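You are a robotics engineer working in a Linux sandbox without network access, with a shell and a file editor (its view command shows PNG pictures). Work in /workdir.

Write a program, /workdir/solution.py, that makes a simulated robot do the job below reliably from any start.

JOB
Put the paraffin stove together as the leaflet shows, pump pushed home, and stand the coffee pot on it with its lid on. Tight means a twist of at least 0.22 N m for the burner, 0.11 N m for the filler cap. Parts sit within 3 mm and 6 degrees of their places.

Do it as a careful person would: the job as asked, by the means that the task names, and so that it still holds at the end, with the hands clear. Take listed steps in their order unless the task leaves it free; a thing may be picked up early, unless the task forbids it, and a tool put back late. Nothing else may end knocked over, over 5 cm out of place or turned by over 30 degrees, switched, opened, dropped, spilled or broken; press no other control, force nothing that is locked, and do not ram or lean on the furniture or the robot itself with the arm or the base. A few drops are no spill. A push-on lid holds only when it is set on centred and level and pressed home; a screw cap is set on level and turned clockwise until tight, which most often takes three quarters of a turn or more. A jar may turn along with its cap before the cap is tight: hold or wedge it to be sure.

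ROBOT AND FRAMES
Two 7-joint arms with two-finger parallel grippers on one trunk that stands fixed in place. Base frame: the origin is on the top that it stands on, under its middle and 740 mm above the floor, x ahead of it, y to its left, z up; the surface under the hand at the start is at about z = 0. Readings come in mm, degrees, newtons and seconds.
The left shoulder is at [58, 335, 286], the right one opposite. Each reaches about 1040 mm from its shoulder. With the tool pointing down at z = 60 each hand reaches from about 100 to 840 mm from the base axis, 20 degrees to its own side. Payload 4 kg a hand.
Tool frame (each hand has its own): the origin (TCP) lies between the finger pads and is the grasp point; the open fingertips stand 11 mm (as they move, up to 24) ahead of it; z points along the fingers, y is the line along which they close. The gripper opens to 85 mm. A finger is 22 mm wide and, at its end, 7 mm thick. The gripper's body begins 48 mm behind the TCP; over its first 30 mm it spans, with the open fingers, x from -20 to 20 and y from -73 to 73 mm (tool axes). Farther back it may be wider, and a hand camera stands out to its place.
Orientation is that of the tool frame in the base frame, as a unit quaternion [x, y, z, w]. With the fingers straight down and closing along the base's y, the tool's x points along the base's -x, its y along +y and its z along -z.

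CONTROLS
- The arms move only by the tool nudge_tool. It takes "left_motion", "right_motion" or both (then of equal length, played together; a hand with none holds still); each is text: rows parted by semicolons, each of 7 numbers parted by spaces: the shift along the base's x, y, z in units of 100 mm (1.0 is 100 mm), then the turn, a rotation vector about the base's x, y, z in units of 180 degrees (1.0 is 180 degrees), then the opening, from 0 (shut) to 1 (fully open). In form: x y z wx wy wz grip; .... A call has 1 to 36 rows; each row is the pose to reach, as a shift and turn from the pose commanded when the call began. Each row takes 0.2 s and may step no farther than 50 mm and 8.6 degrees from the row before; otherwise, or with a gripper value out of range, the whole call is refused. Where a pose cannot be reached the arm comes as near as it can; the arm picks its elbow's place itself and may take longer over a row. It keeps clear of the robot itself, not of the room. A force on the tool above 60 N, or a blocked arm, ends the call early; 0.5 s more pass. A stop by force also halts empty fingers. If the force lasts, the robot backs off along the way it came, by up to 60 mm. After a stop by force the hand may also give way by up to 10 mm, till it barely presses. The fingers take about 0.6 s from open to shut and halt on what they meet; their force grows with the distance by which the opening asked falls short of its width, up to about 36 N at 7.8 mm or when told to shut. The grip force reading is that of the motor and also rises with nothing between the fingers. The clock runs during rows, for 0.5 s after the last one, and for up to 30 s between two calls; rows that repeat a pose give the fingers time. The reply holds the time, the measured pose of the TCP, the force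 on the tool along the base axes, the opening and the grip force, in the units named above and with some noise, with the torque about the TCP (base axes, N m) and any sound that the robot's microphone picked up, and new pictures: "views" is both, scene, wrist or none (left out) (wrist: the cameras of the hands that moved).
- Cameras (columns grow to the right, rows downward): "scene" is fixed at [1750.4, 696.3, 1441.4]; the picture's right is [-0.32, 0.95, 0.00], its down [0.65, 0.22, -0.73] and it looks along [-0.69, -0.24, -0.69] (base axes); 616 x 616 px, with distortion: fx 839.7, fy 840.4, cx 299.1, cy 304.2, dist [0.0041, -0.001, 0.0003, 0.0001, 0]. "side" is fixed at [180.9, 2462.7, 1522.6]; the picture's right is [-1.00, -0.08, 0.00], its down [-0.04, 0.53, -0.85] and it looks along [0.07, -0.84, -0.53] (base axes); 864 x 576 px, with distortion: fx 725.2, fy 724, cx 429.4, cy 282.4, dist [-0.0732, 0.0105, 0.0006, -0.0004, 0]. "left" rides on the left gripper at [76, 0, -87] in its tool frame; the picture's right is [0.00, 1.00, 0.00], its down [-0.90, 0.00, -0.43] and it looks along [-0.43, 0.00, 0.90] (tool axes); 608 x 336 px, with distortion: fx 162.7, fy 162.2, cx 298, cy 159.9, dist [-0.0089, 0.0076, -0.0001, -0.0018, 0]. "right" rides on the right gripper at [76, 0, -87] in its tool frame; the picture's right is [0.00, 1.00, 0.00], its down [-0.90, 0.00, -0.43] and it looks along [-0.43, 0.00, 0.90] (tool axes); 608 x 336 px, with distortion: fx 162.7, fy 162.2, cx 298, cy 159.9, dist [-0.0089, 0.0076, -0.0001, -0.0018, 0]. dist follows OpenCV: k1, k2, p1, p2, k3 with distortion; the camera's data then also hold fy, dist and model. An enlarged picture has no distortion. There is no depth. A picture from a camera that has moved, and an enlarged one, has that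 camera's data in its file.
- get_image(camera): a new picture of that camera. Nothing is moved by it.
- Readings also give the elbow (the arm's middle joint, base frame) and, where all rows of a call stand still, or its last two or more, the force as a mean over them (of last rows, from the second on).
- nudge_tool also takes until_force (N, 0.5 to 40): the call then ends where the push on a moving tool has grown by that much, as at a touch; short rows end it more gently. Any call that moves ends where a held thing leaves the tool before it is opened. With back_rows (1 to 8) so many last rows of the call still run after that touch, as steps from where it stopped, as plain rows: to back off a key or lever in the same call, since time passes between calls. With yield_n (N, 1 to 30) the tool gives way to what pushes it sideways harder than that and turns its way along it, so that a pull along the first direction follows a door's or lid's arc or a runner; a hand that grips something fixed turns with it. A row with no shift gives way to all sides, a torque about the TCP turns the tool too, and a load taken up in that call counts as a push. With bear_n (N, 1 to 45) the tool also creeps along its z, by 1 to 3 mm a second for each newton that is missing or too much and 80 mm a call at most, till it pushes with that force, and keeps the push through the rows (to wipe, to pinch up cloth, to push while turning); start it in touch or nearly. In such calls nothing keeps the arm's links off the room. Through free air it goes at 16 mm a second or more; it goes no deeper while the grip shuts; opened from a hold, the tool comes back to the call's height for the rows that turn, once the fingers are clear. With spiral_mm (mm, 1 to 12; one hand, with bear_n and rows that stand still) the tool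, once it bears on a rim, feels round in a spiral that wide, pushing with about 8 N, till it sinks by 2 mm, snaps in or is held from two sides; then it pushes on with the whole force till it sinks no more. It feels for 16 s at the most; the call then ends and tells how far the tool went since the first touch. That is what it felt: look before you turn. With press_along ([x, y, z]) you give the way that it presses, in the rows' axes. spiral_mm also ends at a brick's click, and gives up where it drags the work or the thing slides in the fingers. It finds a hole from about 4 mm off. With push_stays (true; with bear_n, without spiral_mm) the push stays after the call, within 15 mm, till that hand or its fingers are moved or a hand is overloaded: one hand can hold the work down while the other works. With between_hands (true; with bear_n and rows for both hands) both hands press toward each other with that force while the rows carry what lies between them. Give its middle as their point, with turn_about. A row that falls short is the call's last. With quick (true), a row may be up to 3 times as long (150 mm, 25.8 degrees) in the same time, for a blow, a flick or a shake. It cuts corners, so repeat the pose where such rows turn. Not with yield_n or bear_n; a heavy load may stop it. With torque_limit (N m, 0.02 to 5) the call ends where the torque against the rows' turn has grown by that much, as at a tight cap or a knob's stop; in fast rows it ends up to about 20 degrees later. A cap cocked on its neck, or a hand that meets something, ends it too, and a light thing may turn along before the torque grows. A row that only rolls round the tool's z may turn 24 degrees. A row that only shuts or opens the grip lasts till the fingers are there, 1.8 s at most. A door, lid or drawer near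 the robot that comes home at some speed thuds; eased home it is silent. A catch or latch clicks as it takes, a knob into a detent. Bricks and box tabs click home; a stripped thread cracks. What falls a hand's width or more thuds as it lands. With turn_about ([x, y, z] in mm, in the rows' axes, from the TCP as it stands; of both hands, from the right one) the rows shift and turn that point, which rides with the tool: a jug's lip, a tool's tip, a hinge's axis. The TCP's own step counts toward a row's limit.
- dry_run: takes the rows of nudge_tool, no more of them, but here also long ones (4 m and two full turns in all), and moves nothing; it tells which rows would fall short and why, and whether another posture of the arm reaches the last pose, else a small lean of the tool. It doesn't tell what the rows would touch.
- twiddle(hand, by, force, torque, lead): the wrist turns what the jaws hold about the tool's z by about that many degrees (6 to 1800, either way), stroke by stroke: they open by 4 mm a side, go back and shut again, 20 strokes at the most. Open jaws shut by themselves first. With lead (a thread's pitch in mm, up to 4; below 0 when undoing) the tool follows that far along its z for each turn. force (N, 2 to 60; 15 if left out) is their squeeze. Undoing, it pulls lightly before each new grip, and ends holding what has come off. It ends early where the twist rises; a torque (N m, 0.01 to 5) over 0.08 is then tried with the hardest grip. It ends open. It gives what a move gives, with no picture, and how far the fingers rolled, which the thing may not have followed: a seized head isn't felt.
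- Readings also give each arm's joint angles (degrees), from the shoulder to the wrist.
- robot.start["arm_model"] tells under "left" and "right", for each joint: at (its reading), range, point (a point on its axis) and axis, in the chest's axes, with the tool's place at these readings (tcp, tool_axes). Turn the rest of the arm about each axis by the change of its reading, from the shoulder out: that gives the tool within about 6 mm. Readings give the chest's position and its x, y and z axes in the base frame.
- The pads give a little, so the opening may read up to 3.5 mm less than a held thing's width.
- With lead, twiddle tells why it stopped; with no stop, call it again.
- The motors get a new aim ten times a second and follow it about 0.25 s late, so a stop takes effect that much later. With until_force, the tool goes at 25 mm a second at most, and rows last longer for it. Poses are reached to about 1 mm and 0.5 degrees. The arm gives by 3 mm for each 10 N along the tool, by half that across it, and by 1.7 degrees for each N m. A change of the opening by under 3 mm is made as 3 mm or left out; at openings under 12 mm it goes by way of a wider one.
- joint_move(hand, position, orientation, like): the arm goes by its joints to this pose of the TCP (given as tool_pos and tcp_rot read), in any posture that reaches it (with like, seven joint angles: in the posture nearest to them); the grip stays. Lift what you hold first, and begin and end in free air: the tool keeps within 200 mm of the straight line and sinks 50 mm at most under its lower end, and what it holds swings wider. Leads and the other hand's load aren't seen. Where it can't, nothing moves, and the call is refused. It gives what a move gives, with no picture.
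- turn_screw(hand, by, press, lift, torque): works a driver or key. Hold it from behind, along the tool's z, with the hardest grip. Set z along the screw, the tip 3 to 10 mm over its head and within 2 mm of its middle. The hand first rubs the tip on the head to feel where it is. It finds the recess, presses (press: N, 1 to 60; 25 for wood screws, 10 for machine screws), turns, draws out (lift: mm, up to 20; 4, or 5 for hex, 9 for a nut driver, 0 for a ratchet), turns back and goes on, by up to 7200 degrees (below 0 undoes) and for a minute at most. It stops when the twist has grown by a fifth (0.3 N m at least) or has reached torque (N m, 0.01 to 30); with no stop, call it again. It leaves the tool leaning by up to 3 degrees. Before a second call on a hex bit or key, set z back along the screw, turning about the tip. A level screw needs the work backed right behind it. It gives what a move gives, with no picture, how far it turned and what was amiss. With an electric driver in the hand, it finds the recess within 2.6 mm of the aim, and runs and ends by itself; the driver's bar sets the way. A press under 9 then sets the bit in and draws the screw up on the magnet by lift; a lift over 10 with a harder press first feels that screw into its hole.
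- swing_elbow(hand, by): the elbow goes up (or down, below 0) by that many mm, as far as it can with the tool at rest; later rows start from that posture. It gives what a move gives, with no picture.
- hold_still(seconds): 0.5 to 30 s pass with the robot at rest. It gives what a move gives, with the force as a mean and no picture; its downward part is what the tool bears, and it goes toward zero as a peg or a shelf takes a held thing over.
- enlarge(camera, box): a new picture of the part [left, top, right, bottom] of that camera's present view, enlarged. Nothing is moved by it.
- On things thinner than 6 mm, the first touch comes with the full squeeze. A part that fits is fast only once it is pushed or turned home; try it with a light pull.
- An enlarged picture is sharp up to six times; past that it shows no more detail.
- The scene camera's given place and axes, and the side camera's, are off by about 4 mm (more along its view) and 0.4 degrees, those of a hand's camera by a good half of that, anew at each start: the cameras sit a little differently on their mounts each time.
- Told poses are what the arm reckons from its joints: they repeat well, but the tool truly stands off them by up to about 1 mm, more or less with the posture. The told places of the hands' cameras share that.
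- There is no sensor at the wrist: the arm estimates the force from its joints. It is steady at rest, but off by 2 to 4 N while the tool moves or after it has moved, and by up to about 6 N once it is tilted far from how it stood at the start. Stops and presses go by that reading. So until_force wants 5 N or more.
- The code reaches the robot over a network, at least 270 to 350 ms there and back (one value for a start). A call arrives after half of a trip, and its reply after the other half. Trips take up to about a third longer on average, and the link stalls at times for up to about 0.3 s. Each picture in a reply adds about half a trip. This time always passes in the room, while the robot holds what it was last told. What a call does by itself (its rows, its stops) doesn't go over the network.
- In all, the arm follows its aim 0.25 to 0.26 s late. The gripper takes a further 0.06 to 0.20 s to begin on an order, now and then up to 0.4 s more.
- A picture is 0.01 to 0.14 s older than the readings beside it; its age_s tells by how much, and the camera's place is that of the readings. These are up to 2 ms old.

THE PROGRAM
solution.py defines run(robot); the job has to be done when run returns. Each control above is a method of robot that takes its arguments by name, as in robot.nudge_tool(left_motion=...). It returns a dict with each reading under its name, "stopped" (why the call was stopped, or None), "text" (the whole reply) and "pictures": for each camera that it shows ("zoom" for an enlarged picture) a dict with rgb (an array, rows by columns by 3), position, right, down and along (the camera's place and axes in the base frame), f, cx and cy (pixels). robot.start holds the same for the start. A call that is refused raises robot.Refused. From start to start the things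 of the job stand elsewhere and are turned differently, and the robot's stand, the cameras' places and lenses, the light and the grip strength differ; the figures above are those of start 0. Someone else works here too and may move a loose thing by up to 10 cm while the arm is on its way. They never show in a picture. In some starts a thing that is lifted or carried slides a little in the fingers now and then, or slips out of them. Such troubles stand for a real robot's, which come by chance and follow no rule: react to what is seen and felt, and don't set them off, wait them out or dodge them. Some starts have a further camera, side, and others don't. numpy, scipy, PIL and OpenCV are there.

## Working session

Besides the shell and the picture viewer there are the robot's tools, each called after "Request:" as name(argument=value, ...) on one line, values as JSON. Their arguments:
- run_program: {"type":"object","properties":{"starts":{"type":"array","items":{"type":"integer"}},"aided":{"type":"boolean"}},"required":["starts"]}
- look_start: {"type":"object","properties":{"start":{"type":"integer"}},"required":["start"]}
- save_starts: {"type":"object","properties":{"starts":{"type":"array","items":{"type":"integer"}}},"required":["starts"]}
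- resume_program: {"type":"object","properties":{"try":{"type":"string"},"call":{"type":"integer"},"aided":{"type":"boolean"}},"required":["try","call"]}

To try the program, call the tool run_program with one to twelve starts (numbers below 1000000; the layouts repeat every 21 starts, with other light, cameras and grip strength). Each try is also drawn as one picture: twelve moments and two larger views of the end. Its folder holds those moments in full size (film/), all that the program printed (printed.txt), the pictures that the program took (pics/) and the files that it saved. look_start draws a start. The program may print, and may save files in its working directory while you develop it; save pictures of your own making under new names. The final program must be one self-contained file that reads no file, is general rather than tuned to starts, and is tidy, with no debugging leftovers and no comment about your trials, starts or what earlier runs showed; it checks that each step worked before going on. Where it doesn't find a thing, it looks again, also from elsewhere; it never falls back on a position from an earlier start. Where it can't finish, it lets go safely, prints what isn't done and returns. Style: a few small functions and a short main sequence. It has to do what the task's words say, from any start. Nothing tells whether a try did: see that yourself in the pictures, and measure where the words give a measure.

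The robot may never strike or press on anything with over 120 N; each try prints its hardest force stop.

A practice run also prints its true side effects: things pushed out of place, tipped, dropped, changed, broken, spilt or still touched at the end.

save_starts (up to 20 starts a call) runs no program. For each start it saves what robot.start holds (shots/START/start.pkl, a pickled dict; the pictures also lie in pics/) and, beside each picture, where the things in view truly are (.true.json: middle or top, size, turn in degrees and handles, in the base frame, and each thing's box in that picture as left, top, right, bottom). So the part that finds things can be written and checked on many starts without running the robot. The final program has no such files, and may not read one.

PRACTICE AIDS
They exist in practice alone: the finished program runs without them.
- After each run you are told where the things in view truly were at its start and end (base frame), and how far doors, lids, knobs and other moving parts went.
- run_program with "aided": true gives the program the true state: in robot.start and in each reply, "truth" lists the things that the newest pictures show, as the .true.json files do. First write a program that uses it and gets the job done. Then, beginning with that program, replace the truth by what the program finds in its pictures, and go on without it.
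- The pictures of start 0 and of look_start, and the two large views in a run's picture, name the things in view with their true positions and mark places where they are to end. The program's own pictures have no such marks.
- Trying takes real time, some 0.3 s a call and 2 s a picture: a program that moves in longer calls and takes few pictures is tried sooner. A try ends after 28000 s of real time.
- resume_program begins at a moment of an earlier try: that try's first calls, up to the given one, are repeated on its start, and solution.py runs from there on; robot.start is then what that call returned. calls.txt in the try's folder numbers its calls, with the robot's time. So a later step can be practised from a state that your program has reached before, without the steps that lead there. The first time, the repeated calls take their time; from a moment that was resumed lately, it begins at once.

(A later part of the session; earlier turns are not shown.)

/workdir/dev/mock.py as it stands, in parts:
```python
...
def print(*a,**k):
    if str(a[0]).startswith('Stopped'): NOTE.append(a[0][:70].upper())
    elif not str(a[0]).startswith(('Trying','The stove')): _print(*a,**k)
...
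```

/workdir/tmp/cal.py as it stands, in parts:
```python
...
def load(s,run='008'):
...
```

```bash
cd /workdir && sed -n 120,171p dev/vision.py; sed -n 1,125p dev/motion.py
```

```text
def edge_maps(view, blur):
    """For each of eight directions, how clear an edge runs that way within blur pixels of each pixel."""
    lab = cv2.GaussianBlur(view.lab, (0, 0), max(0.3, blur / 4))
    gx, gy = (cv2.Sobel(lab, cv2.CV_32F, dx, 1 - dx) / 8 for dx in (1, 0))
    xx, yy, xy = (gx * gx).sum(2), (gy * gy).sum(2), (gx * gy).sum(2)
    power, across = np.hypot(xx - yy, 2 * xy), np.arctan2(2 * xy, xx - yy)
    strength = power / (power + 1.5 ** 2) * (0.7 + 0.3 * power / (power + 25))
    strength *= (power > 0.5 * cv2.dilate(power, np.ones((3, 3)))) * view.open_pixels()
    disc = cv2.getStructuringElement(cv2.MORPH_ELLIPSE, (2 * round(blur) + 1,) * 2)
    maps = np.array([cv2.dilate(strength * np.maximum(0, -np.cos(across - k * np.pi / 4)) ** 3, disc) for k in range(8)], np.float32)
    maps -= 0.5 * np.roll(maps, 4, 0)
    return np.array([cv2.GaussianBlur(m, (0, 0), blur / 2) for m in maps])


def matches(shape, poses, view, maps, count):
    """How well about count of the shape's edge points lie on edges of the view, in each of many poses."""
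    scores, middles = np.zeros(len(poses)), poses[:, :3, :3] @ np.float32(shape.middle) + poses[:, :3, 3]
    near = np.flatnonzero(view.within(view.project(middles), -shape.radius * view.f / max(30, view.pose[2, 3] - middles[0, 2])))
    local = np.float32(inv(view.pose)) @ np.float32(poses[near])
    eyes = -np.einsum("nji,nj->ni", local[:, :3, :3], local[:, :3, 3])
    keys = np.round(6 * unit(eyes - shape.middle)) @ [1, 20, 400]
    order = np.argsort(keys)
    for group in np.split(order, np.flatnonzero(np.diff(keys[order])) + 1) if len(near) else ():
        index = shape.sample(keys[group[0]], eyes[group[len(group) // 2]], count)
        for part in np.array_split(group, 1 + len(group) * count // 50000):
            R = local[part, :3, :3].reshape(-1, 3)
            p, t = ((R @ np.float32(a[index].T)).reshape(len(part), 3, -1) for a in (shape.points, shape.tangents))
            p += local[part, :3, 3:]
            u, v = p[:, 0] / np.maximum(p[:, 2], 1), p[:, 1] / np.maximum(p[:, 2], 1)
            way = np.rint(np.arctan2(t[:, 1] - v * t[:, 2], t[:, 0] - u * t[:, 2]) * (8 / np.pi)).astype(int) % 8
            u, v = (np.clip(np.rint(view.f * w + float(c)), 0, int(n) - 1).astype(int) for w, c, n in zip((u, v), view.centre, view.size))
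            scores[near[part]] = maps[way, v, u].mean(1)
    return scores


def search(shape, poses, views, slack, number):
    """That number of unlike poses which suit the views best, from many that lie about slack mm apart."""
    maps = []
    for view in views:
        distance = np.median(norm(poses[:, :3, 3] - view.pose[:3, 3], axis=1))
        maps.append(edge_maps(view, max(1, 0.5 * slack * view.f / distance)))
    for count, kept in ((24, max(1500, len(poses) // 15)), (150, 1500)):
        scores = sum(matches(shape, poses, view, m, count) for view, m in zip(views, maps))
        poses = poses[np.argsort(-scores)[:kept]]
    marks, best = poses[:, :3, :3] @ shape.marks.T + poses[:, :3, 3:], []
    while len(poses) and len(best) < number:
        best.append(poses[0])
        unlike = norm(marks - marks[0], axis=1).max(1) > 2 * slack
        poses, marks = poses[unlike], marks[unlike]
    return best
# ---------------------------------------------------------------- the arms

DOWN = frame(R=np.diag([-1.0, 1, -1]))
FULL = 85.0
JOINT_LIMITS = np.array([(-173, 173), (-124, 124), (-173, 173), (10, 144), (-173, 173), (-116, 116), (-173, 173)])
LINK_ROOM = 68


class Failed(Exception):
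    """A step could not be done."""


def fingertip(opening):
    """How far the fingertips stand ahead of the TCP."""
    return np.sqrt(57.15 ** 2 - (opening / 2 - 5.5) ** 2) - 32.85


def hand_spheres(opening):
    """The gripper, its camera and the wrist as rows of x, y, z, radius in the tool frame."""
    tip, y = fingertip(opening), opening / 2
    finger = [(x, y + 3.5, tip - z, 3.5) for x in (-8, 0, 8) for z in (3, 11, 19)]
    finger += [(x, y + r, tip - z, r) for x in (-4, 4) for z, r in ((28, 8), (38, 10), (52, 13))]
    finger += [(0, 0.6 * y + 27, -48, 14), (0, 27, -65, 20), (0, 53, -68, 20), (0, 40, -92, 26)]
    finger += [(78, 12, -99, 20), (78, 34, -99, 20)]
    body = [(0, 0, -68, 22), (0, 0, -112, 42), (50, 0, -120, 28), (0, 0, -165, 62)]
    body += [(0, 0, z, 48) for z in (-220, -265, -310)]
    return np.array(finger + [(x, -y, z, r) for x, y, z, r in finger] + body, float)


@cache
def finger_shape(opening):
    """The fingers and the palm, as far as they block the hand's camera."""
    tip, y = fingertip(opening), opening / 2
    finger = np.vstack([box(-11.5, 11.5, y - 0.5, y + 8, tip - 1, tip + 0.5), box(-14, 14, y - 0.5, y + 14, tip - 38, tip - 20)])
    link = np.vstack([box(-13, 13, y + 1, y + 24, tip - 50, tip - 39), box(-15, 15, 14, 66, -84, -72)])
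    mirror = np.array([1, -1, 1])
    return Shape([finger, finger * mirror, link, link * mirror, box(-21, 21, -40, 40, -90, -54)], step=50)


def ball_points(spheres):
    a = np.arange(60)
    z = 1 - (2 * a + 1) / 60
    ball = np.c_[np.sqrt(1 - z * z) * np.cos(2.4 * a), np.sqrt(1 - z * z) * np.sin(2.4 * a), z]
    return (spheres[:, None, :3] + spheres[:, None, 3:] * ball).reshape(-1, 3)


def chain(a, b, radius, count):
    return np.c_[np.linspace(a, b, count), np.full(count, radius)]


def beyond(value, start, scale):
    return np.maximum(0, value - start) / scale


class Arm:
    """The geometry of one arm. A posture is a row of seven joint angles, signed alike for both arms;
    planned postures keep the elbow straight above the line from the shoulder to the wrist."""

    def __init__(self, cell, side):
        model = cell.reading["arm_model"][side]
        points = np.array([*model["point"], model["tcp"]]) + cell.reading["chest position"]
        self.cell, self.side, self.shoulder = cell, side, np.r_[points[0, :2], points[1, 2]]
        self.upper, self.fore, self.length = norm(np.diff(points[[1, 3, 5, 7]], axis=0), axis=1)
        self.outward = np.sign(self.shoulder[1])
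        self.signs = np.where([1, 0, 1, 0, 1, 0, 1], self.outward, 1) * [-1, 1, 1, 1, 1, 1, 1]
        self.held, self.in_hand, self.as_taken, self.width = None, None, None, 0
        self.trail, self.snags = [], []

    def read(self, name):
        return np.array(self.cell.reading[f"{self.side}_{name}"], float)

    @property
    def pose(self):
        return frame(self.read("tool_pos"), Rot.from_quat(self.read("tcp_rot")).as_matrix())

    @property
    def posture(self):
        return self.read("joint angles") * self.signs

    @property
    def opening(self):
        return min(FULL, float(self.read("opening")))

    @property
    def other(self):
        return next(hand for hand in self.cell.hands if hand is not self)

    def forward(self, postures):
        """Elbow, wrist and tool pose for each posture."""
        upper = Rot.from_euler("ZYZ", postures[:, :3], degrees=True)
        fore = upper * Rot.from_euler("YZ", postures[:, 3:5], degrees=True)
        tool = fore * Rot.from_euler("YZ", postures[:, 5:] + [0, 180], degrees=True)
        elbow = self.shoulder + self.upper * upper.apply(Z)
        wrist = elbow + self.fore * fore.apply(Z)
        poses = np.tile(np.eye(4), (len(postures), 1, 1))
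        poses[:, :3, :3], poses[:, :3, 3] = tool.as_matrix(), wrist + self.length * tool.apply(Z)
        return elbow, wrist, poses

    def inverse(self, poses):
        """The posture for each tool pose; it lies outside the joint limits where the pose is out of reach."""
        x, y, z = (poses[:, :3, 3] - self.length * poses[:, :3, 2] - self.shoulder).T
        bend = np.arccos(np.clip((x * x + y * y + z * z - self.upper ** 2 - self.fore ** 2) / (2 * self.upper * self.fore), -1, 1))
        lift = np.arctan2(np.hypot(x, y), z) - np.arctan2(self.fore * np.sin(bend), self.upper + self.fore * np.cos(bend))
        bearing = np.arctan2(y, x)
        M = Rot.from_euler("ZY", np.c_[bearing, lift + bend]).as_matrix().transpose(0, 2, 1) @ poses[:, :3, :3]
        side = np.where(M[:, 0, 2] < -0.4 * np.abs(M[:, 1, 2]), -1, 1)
        roll, spin = np.arctan2(side * M[:, 1, 2], side * M[:, 0, 2]), np.arctan2(-side * M[:, 2, 1], side * M[:, 2, 0])
        return np.degrees(np.c_[bearing, lift, 0 * lift, bend, roll, side * np.arccos(np.clip(M[:, 2, 2], -1, 1)), spin])

    def strain(self, postures):
        """How awkward each posture is; infinite where it can't be taken or the arm has twice failed to take it."""
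        bearing, _, _, bend, _, wrist, spin = np.abs(postures).T
        strain = (beyond(-bend, -45, 15) + beyond(bend, 128, 8) + beyond(-wrist, -28, 10) + beyond(wrist, 102, 8)
                  + beyond(spin, 125, 30) + beyond(bearing, 100, 25))
        excess = np.maximum(JOINT_LIMITS[:, 0] - postures, postures - JOINT_LIMITS[:, 1]).max(1)
        snags = sum(np.abs(postures - snag).max(1) < 8 for snag in self.snags)
        return np.where((excess < 0) & (snags < 2), strain + beyond(excess, -8, 1.5) + 6 * snags, np.inf)

    def snagged(self, goal, what):
        self.snags.append(self.inverse(goal[None])[0])
        return Failed(f"the {self.side} hand {what}")

    def spheres(self, postures, opening, load=False):
        """The hand, (with load) what it holds, and the arm, as spheres in the base frame for each posture."""
        local = hand_spheres(opening)
```

```bash
cd /workdir && cat dev/plan.py dev/manip.py dev/main.py
```

```text
# ---------------------------------------------------------------- choosing grasps

Grasp = namedtuple("Grasp", "pose width cost")
LEANS = (0, -12, 12, -24, 24, -36, 36, -48, 48)
HOVER, NEAR, GAPE = 70, 42, 20


def pinches(width, places, leans=LEANS, depth=9, floor=-np.inf):
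    """Grasps from above each place and closing along its y, leaned about that line. The fingers reach depth
    past the place, less where they would come below the floor."""
    grasps = []
    for place in places:
        for lean in leans:
            c, s = np.cos(np.radians(lean)), abs(np.sin(np.radians(lean)))
            rise = max(0, floor - (place[2, 3] - depth * c - 11 * s))
            grasps.append(Grasp(shift(z=rise) @ place @ turn(Y, lean) @ DOWN @ shift(z=depth - fingertip(width)), width, (lean / 25) ** 2))
    return grasps


def both_ways(*places):
    return [place @ turn(Z, angle) for place in places for angle in (0, 180)]


def socket_holds(*sockets):
    """Grasps that hold the tank by a leg's socket, leaned away from it."""
    places = [socket @ shift(6, 0, 48) for socket in sockets]
    return [g._replace(pose=g.pose @ turn(Z, angle), cost=g.cost / 4) for g in pinches(10.6, places, range(0, 61, 12)) for angle in (0, 180)]


def pot_grasps():
    """By the rim, and from the side by the handle."""
    rim = [turn(Z, angle) @ shift(43, 0, 82) @ turn(Y, -20) @ turn(Z, 90) for angle in (60, 90, 120, 150, 210, 240, 270, 300)]
    handle = [shift(90.3, 0, 57) @ turn(Y, -14.4) @ turn(Z, angle) for angle in range(-90, 91, 15)]
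    sideways = [g._replace(pose=g.pose @ turn(Z, angle), cost=6) for g in pinches(10.2, handle, (66, 78)) for angle in (0, 180)]
    return pinches(4, both_ways(*rim), depth=25) + sideways


def dearer(grasps, extra, pose=np.eye(4)):
    """The grasps as a second choice, moved by that pose."""
    return [Grasp(pose @ g.pose, g.width, g.cost + extra) for g in grasps]


def leg_grasps():
    """By the knee, best with the camera on the outside, where it sees the foot; a fallen one by its arm or across its post."""
    knee, across = shift(-3, 0, 150), pinches(9.6, both_ways(turn(Z, 90)), (-36, -24, -12, 12, 24, 36), floor=-1)
    return (dearer(pinches(4, [knee]), 3) + pinches(4, [knee @ turn(Z, 180)])
            + dearer(pinches(4, both_ways(shift(-17, 0, 151)), (-60, -48, 48, 60)), 8)
            + dearer(across, 12, shift(z=105) @ turn(X, 90)) + dearer(across, 12, shift(z=105) @ turn(X, -90)))


def cap_grasps(kind, height, floor):
    """From above; and slanting ones, each of which suits the cap both on its side and on one of its ends."""
    shape, width = SHAPES[kind], CAPS[kind]
    slanting = pinches(width, [frame(shape.middle)], (-60, -48, -36, 36, 48, 60), min(9, 0.6 * width - 11), 1.5)
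    return pinches(width, [shift(z=height)], floor=floor) + dearer(slanting, 3) + dearer(slanting, 3, shape.flip)


GRASPS = {
    "tank": pinches(17.8, shift(z=88) @ SPINS, LEANS[:5], floor=79),
    "pump": pinches(19.6, both_ways(shift(z=87) @ turn(Y, -90)), depth=7),
    "filler cap": cap_grasps("filler cap", 12, 3),
    "spirit cup": cap_grasps("spirit cup", 10, 2),
    "burner": pinches(47, [shift(z=43)], LEANS + (-60, 60, -72, 72)),
    "small cap": cap_grasps("small cap", 20, 9),
    "large cap": cap_grasps("large cap", 21, 10),
    "leg": leg_grasps(),
    "ring": pinches(46, both_ways(shift(57) @ turn(Z, 90) @ shift(z=10)), floor=1.5),
    "pot": pot_grasps(),
    "lid": pinches(22, [shift(z=35)], floor=25),
}


def reaching(tools):
    """The poses that a hand passes as it comes to a grasp along its fingers."""
    return [tools @ shift(z=-back) for back in (HOVER, NEAR, 20, 8, 0)]


def lifting(tools):
    return reaching(tools) + [shift(z=25) @ tools, shift(z=60) @ tools]


def way_costs(hand, way, obstacles, opening):
    """How bad each of several ways is; way[k][i] is the k-th pose of the i-th of them."""
    stages = np.array([hand.inverse(poses) for poses in way])
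    cost = np.max([hand.strain(postures) for postures in stages], 0) + (tilt(way[0]) / 45) ** 2
    cost[(np.ptp(stages, axis=0) > [50, 50, 50, 50, 50, 50, 150]).any(1) | (way[0][:, 2, 2] > -0.15)] = np.inf
    gap = np.where(np.isfinite(cost), 40.0, 0)
    for postures in stages[::-1]:
        if (ok := gap > 0.5).any():
            gap[ok] = np.minimum(gap[ok], hand.clearance(postures[ok], obstacles, opening))
    return np.where(gap > 0.5, cost + 6 / (1 + np.abs(gap)), np.inf)


def grasp_costs(hand, thing, pose, grasps, way, obstacles):
    """For each grasp on the thing in that pose: how bad it is along the way, and the best pose for the tool."""
    tools = product(thing.variants(pose), np.array([grasp.pose for grasp in grasps]))
    opening = max(grasp.width for grasp in grasps) + GAPE
    cost = way_costs(hand, way(tools), obstacles, opening).reshape(-1, len(grasps)) + [grasp.cost for grasp in grasps]
    return cost.min(0), tools[cost.argmin(0) * len(grasps) + np.arange(len(grasps))]


def seat_costs(hand, thing, step, grasps):
    """For each grasp: how bad it is for the step, the tool's pose at the seat, and the other hand's grasp on the tank."""
    cell, base = hand.cell, hand.cell.the(step.base)
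    goal, holds = base.pose @ step.seat, [(0, None)]

    def way(tools):
        poses = reaching(tools) + [frame(step.entry * part * goal[:3, 2]) @ tools for part in (0.5, 1)] + [hover(step, goal) @ tools]
        return poses + [tools @ turn(Z, angle) for angle in (40, 80, 120) if step.torque]

    if step.holds:
        cost, tools = grasp_costs(hand.other, base, base.pose, step.holds, reaching, cell.obstacles(thing))
        if step.torque:
            above = cKDTree(ball_points(chain(apply(goal, 150 * Z), apply(goal, 400 * Z), 75, 6)))
            cost += (40 - hand.other.clearance(hand.other.inverse(tools), above, GAPE)) / 10
        holds = [(cost[i], step.holds[i]) for i in np.argsort(cost)[:6] if np.isfinite(cost[i])]
    best = [(np.inf, None, None)] * len(grasps)
    for hold_cost, hold in holds:
        holder = hold and hand.other.body_points(base.pose @ hold.pose, base.pose @ hold.pose @ shift(z=-HOVER))
        cost, tools = grasp_costs(hand, thing, goal, grasps, way, cell.obstacles(thing, extra=holder))
        if step.torque:
            cost[tilt(tools) > 5 + 30 * (hand.held is thing)] = np.inf
        best = [min(old, (c + hold_cost, tool, hold), key=lambda option: option[0]) for old, c, tool in zip(best, cost, tools)]
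    return best


def hover(step, goal, height=32):
    """The shift from a seat to where the part waits before it."""
    return frame((step.entry + 7) * goal[:3, 2] + height * Z)


def free_spots(cell, thing, number):
    """Poses in which the thing could be put on the table, clear of the others and among them."""
    hull = ConvexHull([t.middle[:2] for t in cell.things] + [hand.shoulder[:2] for hand in cell.hands])
    places = shift(380) @ grid(260, 420, step=20)
    places = places[(places[:, :2, 3] @ hull.equations[:, :2].T + hull.equations[:, 2]).max(1) < 0]
    rest = frame(apply(thing.next_rest, thing.shape.middle) * [-1, -1, 0] * (tilt(thing.next_rest) > 5)) @ thing.next_rest
    poses = product(places, (SPINS[:1] if thing.shape.symmetric and tilt(rest) < 5 else SPINS[::3]) @ rest)
    skin = thinned(thing.shape.skin, 15)
    room = cell.obstacles(thing).query(skin @ poses[:, :3, :3].transpose(0, 2, 1) + poses[:, None, :3, 3], distance_upper_bound=70)[0].min(1)
    order = np.argsort(norm(poses[:, :2, 3] - [380, 0], axis=1) / 12 - np.minimum(room, 60))
    poses = poses[order][room[order] > 15]
    return poses[np.sort(np.unique(np.c_[poses[:, :2, 3] // 100, poses[:, :2, 0].round(2)], axis=0, return_index=True)[1])][:number]


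def pick_costs(cell, thing, pose):
    return {hand: grasp_costs(hand, thing, pose, GRASPS[thing.kind], lifting, cell.obstacles(thing)) for hand in cell.hands}


def fit_costs(cell, thing, step, grasps):
    return {hand: np.array([option[0] for option in seat_costs(hand, thing, step, grasps)]) for hand in cell.hands}


def best_plan(thing, first, plans):
    """From (cost of each grasp, hand, spot): the hand, the grasp, the tool's pose for it and the spot."""
    cost, hand, spot = min(plans, key=lambda plan: plan[0].min())
    log("plan", thing.kind, hand.side, round(cost.min(), 1), "grasp", cost.argmin(), "first", round(first[hand][0][cost.argmin()], 1), None if spot is None else show(spot))  # dev
    if not np.isfinite(cost.min()):
        raise Failed(f"neither hand can take the {thing.kind} to its place")
    return hand, GRASPS[thing.kind][cost.argmin()], first[hand][1][cost.argmin()], spot


def choose(cell, thing, step):
    """How to take the thing for the step; the spot is None unless it has to be set down in between and taken anew."""
    first, last = pick_costs(cell, thing, thing.pose), fit_costs(cell, thing, step, GRASPS[thing.kind])
    plans = [(first[hand][0] + last[hand], hand, None) for hand in cell.hands]
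    if min(plan[0].min() for plan in plans) > (40 if thing.kind in IN_HOLDERS else 8):
        for spot in free_spots(cell, thing, 16 if tilt(thing.next_rest) < 5 else 32):
            there = pick_costs(cell, thing, spot)
            if thing.pose[2, 2] < -0.5:
                last = {hand: cost for hand, (cost, _) in pick_costs(cell, thing, shift(*spot[:2, 3])).items()}
            onward = min((there[hand][0] + last[hand]).min() for hand in cell.hands)
            plans += [(first[hand][0] + there[hand][0] + onward + 3, hand, spot) for hand in cell.hands]
    return best_plan(thing, first, plans)


def trouble(cell, steps, limit=np.inf):
    """How awkward the steps that leave little choice of grasp are with the tank where it stands, counted up to the limit."""
    total, legs = 0, (thing for thing in cell.things if thing.kind == "leg")
    for step in steps:
        if (step.holds or step.kind == "leg") and total < limit:
            thing = cell.the(step.kind) if step.holds else next(legs)
            last = fit_costs(cell, thing, step, GRASPS[step.kind][:1 if step.torque else None])
            first = None if step.torque else pick_costs(cell, thing, thing.pose)
            cost = min(100, *((last[hand] + (first[hand][0] if first else 0)).min() for hand in cell.hands))
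            total += cost if step.holds else max(0, cost - 8)
    return total


def choose_stand(cell, steps):
    """How to take the tank to a spot that is much handier for the steps, or None."""
    tank, plans, limit = cell.the("tank"), [], trouble(cell, steps) - 4
    log("trouble", round(limit + 4, 1))  # dev
    if limit < 8:
        return None
    here, first = tank.pose, pick_costs(cell, tank, tank.pose)
    for spot in free_spots(cell, tank, 48):
        tank.pose = spot
        onward, there = trouble(cell, steps, limit), pick_costs(cell, tank, spot)
        for hand in cell.hands:
            if (cost := first[hand][0] + there[hand][0] + onward).min() < limit:
                plans, limit = [(cost, hand, spot)], cost.min()
    tank.pose = here
    return best_plan(tank, first, plans) if plans else None
# ---------------------------------------------------------------- taking and placing

def close_on(hand, thing, tool, grasp):
    """From close by, goes on to the grasp and shuts the fingers."""
    hand.settle(tool @ shift(z=-NEAR))
    hand.move(tool, 5, until_force=12)
    arrived = apart(hand.pose, tool)[0] < 3
    if arrived:
        hand.set_grip(0)
    if not arrived or abs(hand.opening - grasp.width) > max(1.2, min(3, grasp.width / 3)):
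        let_go(hand, grasp.width)
        thing.lost = True
        raise hand.snagged(tool, f"missed the {thing.kind}")


def pick(hand, thing, grasp, tool, lift):
    """Takes the thing, keeping it in view as the hand comes near, and lifts it."""
    hold = inv(thing.pose) @ tool
    hand.other.park()
    hand.set_grip(FULL)
    hand.travel(tool @ shift(z=-HOVER))
    for _ in range(4):
        if not recheck(hand.cell, thing, [hand.zoom(thing.corners, 18)]):
            raise thing.missed()
        near = thing.pose @ hold @ shift(z=-NEAR)
        if apart(tool, near)[1] > 30:
            thing.rest_at(thing.pose)
            raise Failed(f"the {thing.kind} lies the other way round")
        if apart(hand.pose, near)[0] < 2.5:
            break
        hand.set_grip(grasp.width + GAPE)
        hand.settle(near)
    close_on(hand, thing, thing.pose @ hold, grasp)
    hand.held, hand.in_hand, hand.as_taken, hand.width = thing, inv(hand.pose) @ thing.pose, inv(hold), hand.opening
    hand.settle(shift(z=lift) @ hand.aim, 10)


def let_go(hand, width=None):
    hand.held = None
    hand.set_grip(min(FULL, (width or hand.opening) + GAPE))
    hand.move(hand.aim @ shift(z=-HOVER), 15)


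def grasp_now(hand):
    return [Grasp(inv(hand.in_hand), hand.width, 0)]


def tool_for(hand, spot):
    """The tool's pose with the held thing on that spot, or None where the hand can't put it there."""
    (cost,), (tool,) = grasp_costs(hand, hand.held, shift(z=3) @ spot, grasp_now(hand), lifting, hand.cell.obstacles())
    return shift(z=-3) @ tool if np.isfinite(cost) else None


def set_down(hand, spot):
    """Puts the held thing on the table."""
    thing, tool = hand.held, tool_for(hand, spot)
    if tool is None:
        raise Failed(f"the {thing.kind} can't be put down as planned")
    spot = tool @ hand.in_hand
    hand.travel(shift(z=60) @ tool)
    hand.settle(shift(z=35) @ tool)
    look_in_hand(hand, [hand.zoom(thing.corners, 15)])
    hand.settle(shift(z=30) @ spot @ inv(hand.in_hand))
    hand.move(shift(z=-3) @ spot @ inv(hand.in_hand), 2, until_force=6)
    let_go(hand)
    thing.rest_at(spot)


def put_aside(hand):
    """Sets the held thing back, or down wherever there is room for it."""
    hand.other.park()
    for spot in (hand.held.rest, *free_spots(hand.cell, hand.held, 40)):
        if tool_for(hand, spot) is not None:
            return set_down(hand, spot)
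    raise Failed(f"there is no room to put the {hand.held.kind} down")


def started(cell, step):
    """Whether a part that is pushed or screwed in is some way in already, so that it must not be lifted."""
    off = inv(cell.the(step.base).pose @ step.seat) @ cell.the(step.kind).pose
    return bool(step.holds) and norm(off[:2, 3]) < 5 and abs(off[2, 3]) < min(20, step.entry - 6) and tilt(off) < 8


def back_off(cell, step):
    """Takes the hands clear after something went wrong; a held part stays in its hand."""
    goal = cell.the(step.base).pose @ step.seat
    for hand in sorted(cell.hands, key=lambda hand: not hand.held):
        hand.aim = hand.pose
        if hand.duty in ("parked", "watching") or hand.pose[2, 3] > 380:
            continue
        with suppress(Failed):
            if hand.held and not started(cell, step):
                near = norm((hand.held.pose - goal)[:3, 3]) < step.entry + 20
                hand.move(frame((step.entry + 20) * goal[:3, 2] if near else 30 * Z) @ hand.pose, 5)
            else:
                let_go(hand, hand.width if hand.held else hand.opening)


def look_before_seat(hand, step, goal, busy=None):
    """Finds the held part and its base anew; a part that can't be made out is put down, to be taken afresh."""
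    if not look_in_hand(hand, watch(hand, hand.held, hand.cell.the(step.base), apply(goal, step.entry * Z), busy)):
        put_aside(hand)
        raise Failed(f"the {step.kind} could not be made out in the fingers")


def bring(hand, step, seat):
    """Carries the held part to just before its seat."""
    goal = hand.cell.the(step.base).pose @ seat
    tool = goal @ inv(hand.in_hand)
    hand.other.park()
    hand.travel(hover(step, goal) @ tool)
    busy = hand.body_points(hand.pose, tool, tool @ shift(z=-HOVER))
    look_before_seat(hand, step, goal, busy)


def line_up(hand, step, seat):
    """Moves the part before its seat, and looks, until it is in line with it. Gives the tool's pose at the seat."""
    base = hand.cell.the(step.base)
    for _ in range(4):
        goal = base.pose @ seat
        tool = goal @ inv(hand.in_hand)
        hand.settle(hover(step, goal, 0) @ tool)
        look_before_seat(hand, step, goal)
        distance, angle = apart(tool, base.pose @ seat @ inv(hand.in_hand))
        if distance < 2.5 and angle < 1.5:
            break
    return base.pose @ seat @ inv(hand.in_hand)


def steady(hand, base, hold):
    """Takes hold of the tank."""
    tool = base.pose @ hold.pose
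    hand.set_grip(hold.width + GAPE)
    hand.travel(tool @ shift(z=-HOVER))
    close_on(hand, base, tool, hold)
    hand.duty = "holding"


def shortfall(hand, tool, way):
    return (hand.pose[:3, 3] - tool[:3, 3]) @ way


def lower(hand, step, tool, way):
    """Sets the part on its seat; where it meets an edge, it is tried a little to each side. Gives the tool's pose at the seat."""
    for aside in (0 * X, *2 * SPINS[::4, :3, 0]):
        aim = frame(aside) @ tool
        hand.settle(frame((step.entry + 3) * way) @ aim)
        hand.move(frame(-step.past * way) @ aim, 2, until_force=9)
        log("   lowered", round(shortfall(hand, aim, way), 2))  # dev
        if shortfall(hand, aim, way) <= step.slack:
            return aim
        hand.move(frame((step.entry + 3) * way) @ aim, 5)
    raise Failed(f"the {step.kind} didn't go in")


def insert(hand, step, tool, way):
    """Puts the pump's leather into the tube. Gives the tool's pose at the seat."""
    hand.settle(frame((step.entry + 3) * way) @ tool)
    hand.move(frame((step.entry - 20) * way) @ tool, 3, until_force=9)
    return tool


def push_home(hand, step, tool, way):
    """Pushes the pump in, step by step, until the hands have come as close together as it takes."""
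    holder = hand.other.pose
    hand.move(frame(12 * way) @ tool, 3, until_force=20)
    if shortfall(hand, tool, way) > 25:
        raise Failed("the pump didn't go in")
    for _ in range(20):
        short = shortfall(hand, tool, way) - shortfall(hand.other, holder, way)
        force = hand.read("contact_force") @ way
        log("   push", round(short, 1), round(force, 1))  # dev
        if force > 48 or (short < 1 and force > 12):
            break
        hand.move(frame(-3 * way) @ hand.aim, 2)
    hand.move(frame(max(0, force) / 1.4 * way) @ hand.aim, 3)


def screw(hand, step, tool, way):
    """Starts the thread with the part as it is held, then takes it squarely and turns it until it is tight."""
    thing, width = hand.held, hand.width
    axis, start = frame((tool @ hand.in_hand)[:3, 3]), hand.aim
    if shortfall(hand, tool, way) > 2.5:
        hand.play([shift(z=-0.2 * i) @ axis @ turn(Z, -8 * i) @ inv(axis) @ start for i in range(1, 12)], torque_limit=0.6)
    square = thing.variants(tool @ hand.in_hand) @ GRASPS[thing.kind][0].pose
    square = min(square, key=lambda pose: apart(pose, tool)[1])
    height, hand.held, tight = max(0, shortfall(hand, tool, way)), None, 0
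    hand.set_grip(width + 12)
    for _ in range(30):
        hand.settle(shift(z=height) @ square)
        stopped = hand.command("twiddle", hand=hand.side, by=120, lead=1.5, torque=step.torque, force=20)
        log("   twiddled", round(height, 2), hand.posture[6].round(), stopped)  # dev
        hand.grip = width + 12
        height, tight = max(0, height - 0.5), tight + 1 if stopped else 0
        if tight == 2:
            break
    else:
        raise Failed(f"the {thing.kind} doesn't come tight")
    hand.aim = hand.pose


def press(hand, step, tool, way):
    """Presses the lid home."""
    for _ in range(3):
        hand.move(frame(-4 * way) @ hand.aim, 1)
        log("   pressed", round(shortfall(hand, tool, way), 2), hand.read("contact_force"))  # dev
    hand.move(tool)


def inspect(hand, thing, step):
    """Checks that the part sits in its place."""
    cell, base = hand.cell, hand.cell.the(step.base)
    views = watch(hand, thing, base, apply(base.pose @ step.seat, step.entry * Z))
    goal = base.pose @ step.seat
    moves = grid(6, 6, 14) if step.kind != "pump" else grid(14, 14, 4)
    thing.lost = not locate(cell, thing, views, goal, moves, FREE, frame(apply(goal, thing.shape.middle)))
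    off = inv(goal) @ thing.pose
    distance = norm(apply(off, thing.shape.middle) - thing.shape.middle)
    angle = np.degrees(np.arccos(min(1, off[2, 2]))) if thing.shape.symmetric else apart(off, np.eye(4))[1]
    log(f"== {thing.kind} off {distance:.1f} mm {angle:.1f} deg", show(off))  # dev
    thing.level, thing.dropped = thing.pose[2, 3], thing.dropped or thing.lost
    if thing.lost or distance > 2.5 or angle > 5:
        raise Failed(f"the {thing.kind} doesn't sit in its place")


def install(hand, step):
    """Fits the part that the hand holds."""
    cell, thing, base = hand.cell, hand.held, hand.cell.the(step.base)
    (_, tool, hold), = seat_costs(hand, thing, step, grasp_now(hand))
    seat = inv(base.pose) @ tool @ hand.in_hand
    if not started(cell, step):
        bring(hand, step, seat)
        tool = step.enter(hand, step, line_up(hand, step, seat), (base.pose @ seat)[:3, 2])
    if hold:
        steady(hand.other, base, hold)
    if step.finish:
        step.finish(hand, step, tool, (base.pose @ seat)[:3, 2])
    let_go(hand, hand.width)
    thing.pose = base.pose @ seat
    if hold:
        let_go(hand.other)
    inspect(hand, thing, step)
    if step.kind == "pot":
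        thing.rest_at(frame(thing.pose[:3, 3], (base.pose @ step.seat)[:3, :3]))
    else:
        base.shape = base.shape.joined(thing.shape, inv(base.pose) @ thing.pose if step.kind in ("leg", "ring") else step.seat)
        cell.things.remove(thing)
# ---------------------------------------------------------------- the job

# A part goes to its seat on its base along the seat's z, of which the last "entry" mm lie in or on the base.
# It may stop "slack" mm short when it is first set on.
Step = namedtuple("Step", "kind base seat entry slack past enter finish holds torque", defaults=(2, 2, lower, None, (), 0))
STEPS = [
    Step("pump", "tank", TUBE @ shift(z=27), 67, enter=insert, finish=push_home, holds=socket_holds(SOCKETS[1])),
    Step("filler cap", "tank", FILLER_STUD @ shift(z=78), 10, 7.5, finish=screw, holds=socket_holds(*SOCKETS), torque=0.2),
    Step("spirit cup", "tank", shift(z=90), 14),
    Step("burner", "tank", shift(z=93), 11, 8, finish=screw, holds=socket_holds(*SOCKETS), torque=0.35),
    Step("small cap", "tank", shift(z=137), 14, 6, past=8),
    Step("large cap", "tank", shift(z=137), 22, 6, past=8),
    *(Step("leg", "tank", socket @ shift(z=20), 38, 4, past=6) for socket in SOCKETS),
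    Step("ring", "tank", shift(z=176), 9, 4, past=0.5),
    Step("pot", "tank", shift(z=186), 3, 3, past=0.5),
    Step("lid", "pot", shift(z=81), 11, 12, past=6, finish=press),
]
TRIES = 8


def fetch(cell, thing, step):
    """Gets the part into a hand that can fit it. Gives that hand."""
    for _ in range(6):
        for hand in cell.hands:
            if hand.held is thing:
                if np.isfinite(fit_costs(cell, thing, step, grasp_now(hand))[hand][0]):
                    return hand
                put_aside(hand)
        hand, grasp, tool, spot = choose(cell, thing, step)
        pick(hand, thing, grasp, tool, 0 if started(cell, step) else 60)
        if spot is not None:
            set_down(hand, spot)
    raise Failed(f"the {thing.kind} can't be got hold of in the right way")


def make_room(cell, step):
    """Moves the tank where both hands can't work well on it as it stands."""
    for hand in cell.hands:
        if hand.held:
            put_aside(hand)
    if plan := choose_stand(cell, STEPS):
        hand, grasp, tool, spot = plan
        pick(hand, cell.the("tank"), grasp, tool, 60)
        set_down(hand, spot)


def assemble(cell, step):
    log("######", step.kind)  # dev
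    install(fetch(cell, cell.the(step.kind), step), step)


def persist(cell, action, step):
    """Tries the action until it works; after each failure the hands draw back and whatever is missing is looked for."""
    for _ in range(TRIES):
        find_lost(cell)
        try:
            return action(cell, step)
        except Failed as trouble:
            print(f"Trying again: {trouble}.")
            log("!!!! FAILED", trouble)  # dev
            back_off(cell, step)
    raise Failed(f"the {step.kind} could not be fitted")


def clear_hands(cell):
    for hand in cell.hands:
        with suppress(Failed):
            if hand.held:
                put_aside(hand)
            hand.park()


def run(robot):
    robot = begin(robot)  # dev
    cell, steps = Cell(robot), list(STEPS)
    try:
        survey(cell)
        persist(cell, make_room, steps[0])
        while steps:
            persist(cell, assemble, steps[0])
            steps.pop(0)
        print("The stove is put together and the pot stands on it with its lid on.")
    except Failed as trouble:
        print(f"Stopped: {trouble}. Not fitted: {', '.join(step.kind for step in steps)}.")
    clear_hands(cell)
    log("cpu", round(time.process_time() - robot.t0))  # dev
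```

```bash
cd /workdir && cat dev/devrun.py dev/mock.py tmp/mockdrop.py dev/ed.py dev/lg.sh; ls runs | tail -30; df -h . | tail -1
```

```text
# ---- development only
LOG = None
def log(*a):
    print(*a, file=LOG, flush=True)
LAX = False
class Counted:
    def __init__(self, robot):
        self.robot, self.n, self.start, self.Refused, self.t0 = robot, 0, robot.start, robot.Refused, time.process_time()
    def __getattr__(self, name):
        def call(**a):
            self.n += 1
            try: r = getattr(self.robot, name)(**a)
            except self.Refused as e:
                log(f'#{self.n} {name} REFUSED {e}'); raise
            sides = [s for s in ('left', 'right') if f'{s}_motion' in a or a.get('hand') == s]
            opts = {k: v for k, v in a.items() if k not in ('left_motion', 'right_motion', 'position', 'orientation', 'like', 'hand')}
            extra = [l for l in r.get('text', '').split('\n') if l and not l.startswith(('time:', 'left_', 'right_', 'chest ', 'head pan', 'hardest press', 'stops so far', 'left joints allow', 'right joints allow', 'truth'))]
            if name == 'enlarge': extra = []
            if name == 'dry_run': sides, extra = [], extra[:2]
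            log(f'#{self.n} t={r.get("time")} {name} {opts or ""}', *[f'{s[0].upper()} p={r[s + "_tool_pos"]} F={r[s + "_contact_force"]} T={r[s + "_ft_torque"]} w={r[s + "_opening"]} g={r[s + "_finger_force"]}' + (f' q={np.round(r[s + "_joint angles"]).astype(int).tolist()}' if name == 'joint_move' else '') for s in sides], ' | '.join(extra)[:420])
            return r
        return call
def at(t, dx=0, z=0, dyaw=0): return shift(t['centre'][0], t['centre'][1], z) @ turn(Z, t['yaw'] + dyaw) @ shift(dx)
def truth_poses(T):
    W = {}
    for t in T:
        n = t['name']
        simple = {'spirit cup': 'spirit cup', 'small burner cap': 'small cap', 'large burner cap': 'large cap', 'filler cap': 'filler cap', 'burner peg': 'peg', 'pot ring': 'ring', 'coffee pot lid': 'lid', 'copper coffee pot': 'pot', 'stove leaflet': 'leaflet'}
        if n in simple: W[simple[n]] = at(t)
        elif n == 'stove tank': W['tank'] = at(t, 2.5)
        elif n == 'pump plunger': W['pump'] = at(t, -48, 20, -90) @ turn(Y, 90); W['pump rest'] = at(t, 0, 0, -90)
        elif n == 'burner': W['burner'] = frame(t['centre']) @ turn(Y, t['tilt']) @ shift(z=-29)
        elif n == 'leg stand': W['leg stand'] = at(t, 0, 0, -90)
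    if 'leg stand' not in W:
        L = [t for t in T if t['name'] == 'stove leg']; t = dict(L[0], centre=np.mean([l['centre'] for l in L], 0)); W['leg stand'] = at(t, 6)
    return W
def layout_of(start):
    A = pickle.load(open('/workdir/tmp/allth.pkl', 'rb'))
    k = min(A, key=lambda k: sum(norm(np.subtract(t['centre'], A[k][t['name']]['centre'])) if t['name'] in A[k] else 100 for t in start['truth'] if t['name'] != 'stove leg'))
    return k, list(A[k].values())
def truth_world(cell, T):
    W = truth_poses(T)
    cell.things = [Thing(k, p) for k, p in W.items()] + [Thing('leg', W['leg stand'] @ p) for p in LEG_PLACES]
    if 'peg' in W:
        P = W['peg']; cell.wall = np.r_[P[:2, 1], P[:2, 1] @ P[:2, 3] + 575]
def save(cell, name):
    robot = cell.robot; cell.robot = None; pics = cell.reading.pop('pictures', None)
    pickle.dump(cell, open(f'ck_{name}_{robot.n}.pkl', 'wb')); cell.robot = robot
    log(f'==== checkpoint {name} call {robot.n} cpu {time.process_time() - robot.t0:.0f}')
def restore(robot, pattern):
    f = sorted(glob.glob('/workdir/runs/' + pattern))[-1]
    cell = pickle.load(open(f, 'rb')); cell.robot = robot; robot.n = int(f.split('_')[-1][:-4]); cell.reading.update(robot.start)
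    for h in cell.hands:
        if not hasattr(h, 'aim'): h.aim = h.pose
    return cell
def begin(robot):
    global LOG
    import __main__
    for c in (Cell, Hand, Arm, Thing, Shape, View):
        c.__module__ = '__main__'; setattr(__main__, c.__name__, c)
    LOG = open('log.txt', 'w')
    return Counted(robot)
SHOT = [0]
def keep(name, views, items):
    SHOT[0] += 1
    with open('fits.pkl', 'ab') as f:
        pickle.dump(dict(n=SHOT[0], kind=name, pose=items[0][1], pieces=len(items[0][0].pieces), views=[dict(told=v.told, mount=v.mount.copy(), f=v.f, centre=v.centre, blockers=[(s.pieces, p) for s, p in v.blockers if len(s.pieces) < 12]) for v in views]), f)
    sheet([overlay(v, items) for v in views], f'fit{SHOT[0]:03d}_{name.replace(" ", "_")}.jpg')
# kinematic mock of the whole program: python3 dev/mock.py [layouts]; layouts >= 21 are shuffled variants
import sys
exec(open('/workdir/dev/lib.py').read())
A=pickle.load(open('/workdir/tmp/allth.pkl','rb'))
V=os.environ.get('V')
class Mock:
    class Refused(Exception): pass
    def __init__(s,k):
        s.start=pickle.load(open(f'/workdir/shots/{k%21}/start.pkl','rb')); s.n=0; s.width={}; s.t0=0
    def put(s,h,q,w=None):
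        T=h.forward(q[None])[2][0]
        r={f'{h.side}_tool_pos':T[:3,3],f'{h.side}_tcp_rot':Rot.from_matrix(T[:3,:3]).as_quat(),f'{h.side}_joint angles':q*h.signs,'stopped':None,f'{h.side}_contact_force':np.zeros(3)}
        if w is not None: r[f'{h.side}_opening']=w
        return r
    def hand(s,side): return [h for h in CELL[0].hands if h.side==side][0]
    def joint_move(s,hand,position,like,orientation):
        h=s.hand(hand); s.n+=1; return s.put(h,np.array(like)*h.signs)
    def nudge_tool(s,**a):
        side='left' if 'left_motion' in a else 'right'; h=s.hand(side); v=np.array(a[side+'_motion'].split(';')[-1].split(),float)
        T=frame(h.aim[:3,3]+100*v[:3],Rot.from_rotvec(v[3:6]*np.pi).as_matrix()@h.aim[:3,:3]); q=h.inverse(T[None])[0]
        if apart(T,h.pose)[0]<.01 and apart(T,h.pose)[1]<.01: q=h.posture
        if not np.isfinite(h.strain(q[None])[0]): NOTE.append(f'ROW-OUT({side},{q.round().astype(int).tolist()})')
        return s.put(h,q,v[6]*85 if v[6]>0 else s.width.get(side,0))
    def twiddle(s,hand,**a): return dict(stopped='tight')
CELL=[None]; NOTE=[]; W={}
_init=Cell.__init__
def init(c,robot): _init(c,robot); CELL[0]=c
Cell.__init__=init
def begin(r): return r
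def _close(hand,thing,tool,grasp,_c=close_on):
    hand.cell.robot.width[hand.side]=grasp.width; _c(hand,thing,tool,grasp)
close_on=_close
def locate(cell,thing,views,guess,*a,**k):
    thing.pose=guess@shift(*RNG.normal(0,.3,2)) if tilt(guess)<1 and not any(h.held is thing for h in cell.hands) else guess; return .6
def refine(shape,pose,*a,**k): return pose,1
def among_things(c,t,v): return v
def keep(*a): pass
class FV:
    def __init__(s,h): s.told=h.pose@h.camera; s.mount=h.mount
    pose=property(lambda s:s.told@s.mount)
    def clear(s,p): return np.ones(1,bool)
Hand.zoom=Hand.picture=lambda h,*a: FV(h)
Hand.mosaic=lambda h,p: [FV(h)]
def detect(cell,shape,rests,lookouts,*a):
    for k in ('table','leaflet'):
        if shape is SHAPES[k]: return [W[k]]
    t=[t for t in cell.things if t.shape is shape and t.lost][0]
    return [W[t.kind] if not getattr(t,'seen',0) and not setattr(t,'seen',1) and t.kind in ON_THE_TABLE else t.pose]
_gs=Hand.go_see
def gs(h,point,distance,slant,seen=(),ignored=(),across=0*X,busy=None):
    ok=_gs(h,point,distance,slant,seen,ignored,across,busy); r=unit((h.pose@h.camera)[:3,3]-point)
    if across.any() and (not ok or abs(r@across)>.6 or r[2]>.85): NOTE.append(f'[{np.degrees(np.arccos(r[2])):.0f},{abs(r@across):.1f}]' if ok else '[NO VIEW]')
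    return ok
Hand.go_see=gs
_rt=Arm.route
def rt(h,goal):
    t=time.time(); w=_rt(h,goal)
    if w is None:
        NOTE.append('~')
        if V:
            ob=h.cell.obstacles(extra=h.other.body_points()); ends=np.array([h.posture,goal])
            print('   no route',NOTE[-3:],h.side,ends.round().astype(int).tolist(),'gaps',h.clearance(ends,ob,load=True).round(),'other',h.other.posture.round().astype(int),f'{time.time()-t:.0f}s')
    return w
Arm.route=rt
def log(*a):
    if a[0]=='trouble': NOTE.append(f'T{a[1]}')
    if a[0]=='plan': NOTE.append(f'{a[2][0].upper()}{a[3]}'+('' if a[-1] is None else '>')+('i' if a[1]=='leg' and a[5]<9 else ''))
    if a[0]=='######': NOTE.append('|'+a[1][:3])
    if a[0]=='!!!! FAILED': NOTE.append(f'FAILED({a[1]})')
_print=print
def print(*a,**k):
    if str(a[0]).startswith('Stopped'): NOTE.append(a[0][:70].upper())
    elif not str(a[0]).startswith(('Trying','The stove')): _print(*a,**k)
def world(k):
    W.clear(); W.update(truth_poses(list(A[k%21].values())))
    if 'leaflet' not in W: W['leaflet']=W['peg']@shift(400,420)
    W['table']=W['peg']@shift(145,125)
    W['burner']=shift(*apply(W['burner'],29*Z)[:2])@turn(Z,RNG.uniform(0,360))@frame(apply(SHAPES['burner'].lying(68*X),29*Z)*[-1,-1,0])@SHAPES['burner'].lying(68*X) if k>=21 else BURNER.get(k,W['burner'])
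    if k>=21:
        shapes={n:SHAPES[n].joined(SHAPES[HOLDERS[n][0]],*HOLDERS[n][1]) if n in HOLDERS else SHAPES[n] for n in ON_THE_TABLE+['leaflet']}
        trunk=Cell(Mock(k)).trunk
        for n in ON_THE_TABLE:
            if n=='peg': continue
            tree=cKDTree(np.vstack([trunk]+[apply(W[m],shapes[m].skin) for m in shapes if m!=n])[:,:2])
            for _ in range(30):
                c=frame(apply(W[n],shapes[n].middle)*[1,1,0]); T=shift(*RNG.normal(0,18,2))@c@turn(Z,RNG.uniform(-1,1)*{'tank':35,'leg stand':12,'pump rest':15}.get(n,180))@inv(c)@W[n]
                if tree.query(apply(T,shapes[n].skin)[:,:2])[0].min()>15: W[n]=T; break
BURNER=pickle.load(open('/workdir/tmp/burners.pkl','rb')) if os.path.exists('/workdir/tmp/burners.pkl') else {}
if __name__=='__main__':
  for k in ([int(a) for a in sys.argv[1:]] or range(21)):
    t0=time.time(); RNG=np.random.default_rng(k); world(k); robot=Mock(k); NOTE.clear()
    run(robot)
    print(k,f'{time.time()-t0:.0f}s',robot.n,' '.join(NOTE),flush=True)
# planning check for fallen parts: python3 tmp/mockdrop.py layouts
import sys
exec(open('/workdir/dev/mock.py').read().split("if __name__=='__main__'")[0])
for k in map(int,sys.argv[1:]):
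    t0=time.time(); RNG=np.random.default_rng(k); world(k); cell=Cell(Mock(k)); survey(cell); persist(cell,make_room,STEPS[0]); NOTE.clear()
    legs=0
    for step in STEPS[:9]:
        t=cell.the(step.kind); tum=t.tumbles; i=(k+legs)%4 if t.kind=='leg' else RNG.integers(t.kind in CAPS,len(tum)); legs+=t.kind=='leg'
        while True:
            c=t.middle[:2]+RNG.uniform(0,1)*(cell.the('tank').middle[:2]-t.middle[:2])+RNG.normal(0,50,2)
            P=shift(*c)@turn(Z,RNG.uniform(0,360))@frame(apply(tum[i],t.shape.middle)*[-1,-1,0])@tum[i]
            if cell.obstacles(t).query(apply(P,t.shape.skin))[0].min()>3 and norm(c-cell.the('tank').middle[:2])>100: break
        t.rest_at(P); t.dropped=True; NOTE.append(f'\n   <{t.kind} {i} room {cell.obstacles(t).query(apply(P,t.shape.skin))[0].min():.0f}>')
        try:
            TRIES=2; persist(cell,assemble,step)
        except Failed as e:
            NOTE.append('GIVE UP'); 
            for h in cell.hands: h.held=None
            cell.things.remove(t); cell.the('tank').shape=cell.the('tank').shape.joined(t.shape,step.seat)
    print(k,f'{time.time()-t0:.0f}s',' '.join(NOTE).replace('neither hand can take the','no hand').replace('\n   ',''),flush=True)
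def sub(p,*pairs):
    p='/workdir/dev/'+p; s=open(p).read()
    for a,b in pairs:
        assert s.count(a)==1,(p,a,s.count(a)); s=s.replace(a,b)
    open(p,'w').write(s)
def cut(p,start,end,new):
    p='/workdir/dev/'+p; s=open(p).read(); a=s.index(start); b=s.index(end,a) if end else len(s)
    open(p,'w').write(s[:a]+new+s[b:])
# lg.sh run [pattern to drop]
grep -v "^#[0-9]" /workdir/runs/$1/log.txt | grep -v "${2:-zzzz}" | sed -E 's/ypr//g; s/ moved \[[^]]*\] *\[[^]]*\]//; s/([0-9]\.[0-9])[0-9]([] ].*\[)/\1\2/g; s/  */ /g; s/\[ /[/g; s/ \]/]/g; s/ located / /' | cut -c1-${W:-110}
023_start0
023_start10
023_start13
023_start15
023_start17
023_start3
023_start4
023_start5
023_start9
024_start43
024_start49
024_start53
025_start42
025_start44
025_start45
025_start46
025_start47
025_start48
025_start50
025_start64
025_start74
026_start55
026_start66
026_start67
026_start68
026_start69
026_start70
026_start71
026_start85
026_start95
/dev/vda        252G  4.3G   77G   6% /
```

```bash
cd /workdir && python3 -c "
import pickle
A=pickle.load(open('tmp/allth.pkl','rb'))
for k,v in list(A[0].items())[:4]: print(v)
print(list(A[0]))
"; cat dev/dbg.py | head -30; ls runs/026_start70 | head; tail -20 runs/026_start70/printed.txt | cut -c1-200
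```

```text
{'name': 'stove tank', 'centre': [403.0, 166.0, 52.0], 'size': [193.0, 177.0, 104.0], 'yaw': -133.0, 'tilt': 0, 'foot_top_z': [0.0, 104.0], 'box': [-24, 30, 133, 139]}
{'name': 'pump plunger', 'centre': [76.0, 101.0, 20.0], 'size': [23.0, 23.0, 96.0], 'yaw': -41.0, 'tilt': 90, 'foot_top_z': [7.0, 33.0]}
{'name': 'spirit cup', 'centre': [248.0, 300.0, 7.0], 'size': [51.0, 51.0, 14.0], 'yaw': 10.0, 'tilt': 0, 'foot_top_z': [0.0, 14.0], 'box': [85, -17, 129, 27]}
{'name': 'small burner cap', 'centre': [189.0, 192.0, 10.0], 'size': [23.0, 23.0, 20.0], 'yaw': 76.0, 'tilt': 0, 'foot_top_z': [0.0, 20.0]}
['stove tank', 'pump plunger', 'spirit cup', 'small burner cap', 'large burner cap', 'stove leg5', 'stove leg6', 'stove leg7', 'pot ring', 'copper coffee pot', 'coffee pot lid', 'filler cap', 'burner', 'stove leaflet', 'pump rest', 'burner peg']
import json,pickle,glob,os,sys,time
from PIL import Image
import warnings; warnings.filterwarnings('ignore',message='Gimbal')
np.set_printoptions(precision=2,suppress=True,linewidth=200)
def loadpic(p):
    d=json.load(open(p+'.json')); d={k:(np.array(v) if isinstance(v,list) else v) for k,v in d.items()}; d['rgb']=np.array(Image.open(p+'.png').convert('RGB')); return d
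def overlay(view,items,k=1.0,crop=False):
    im=cv2.resize(np.ascontiguousarray(view.rgb[:,:,::-1]),None,fx=k,fy=k,interpolation=cv2.INTER_CUBIC)
    allp=[]
    for shape,pose in items:
        t=Trace(shape,pose,view,1)
        if not len(t.local): continue
        m=t.residuals(pose,0.4)[1]; allp.append(t.pixels)
        for p,mm in zip(t.pixels,m):
            cv2.circle(im,tuple(np.int32(((p+.5)*k-.5)*16)),10,(0,255,0) if mm>.4 else (255,0,255),-1,cv2.LINE_AA,4)
    if crop and allp:
        p=np.vstack(allp)*k; a=np.maximum(p.min(0)-20,0).astype(int); b=(p.max(0)+20).astype(int); im=im[a[1]:b[1],a[0]:b[0]]
    return np.ascontiguousarray(im[::-1,::-1])
def sheet(ims,out,width=1900):
    rows=[[]];w=0
    for im in ims:
        if w+im.shape[1]>width and rows[-1]: rows.append([]);w=0
        rows[-1].append(im);w+=im.shape[1]
    W=max(sum(i.shape[1] for i in r) for r in rows)
    M=np.zeros((sum(max(i.shape[0] for i in r) for r in rows),W,3),np.uint8);y=0
    for r in rows:
        x=0
        for i in r: M[y:y+i.shape[0],x:x+i.shape[1]]=i;x+=i.shape[1]
        y+=max(i.shape[0] for i in r)
    cv2.imwrite(out,M)
calls.txt
film
film.png
fit001_cal.jpg
fit002_cal.jpg
fit003_tank.jpg
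fit004_pot.jpg
fit005_ring.jpg
fit006_leg_stand.jpg
fit007_lid.jpg
The stove is put together and the pot stands on it with its lid on.
```

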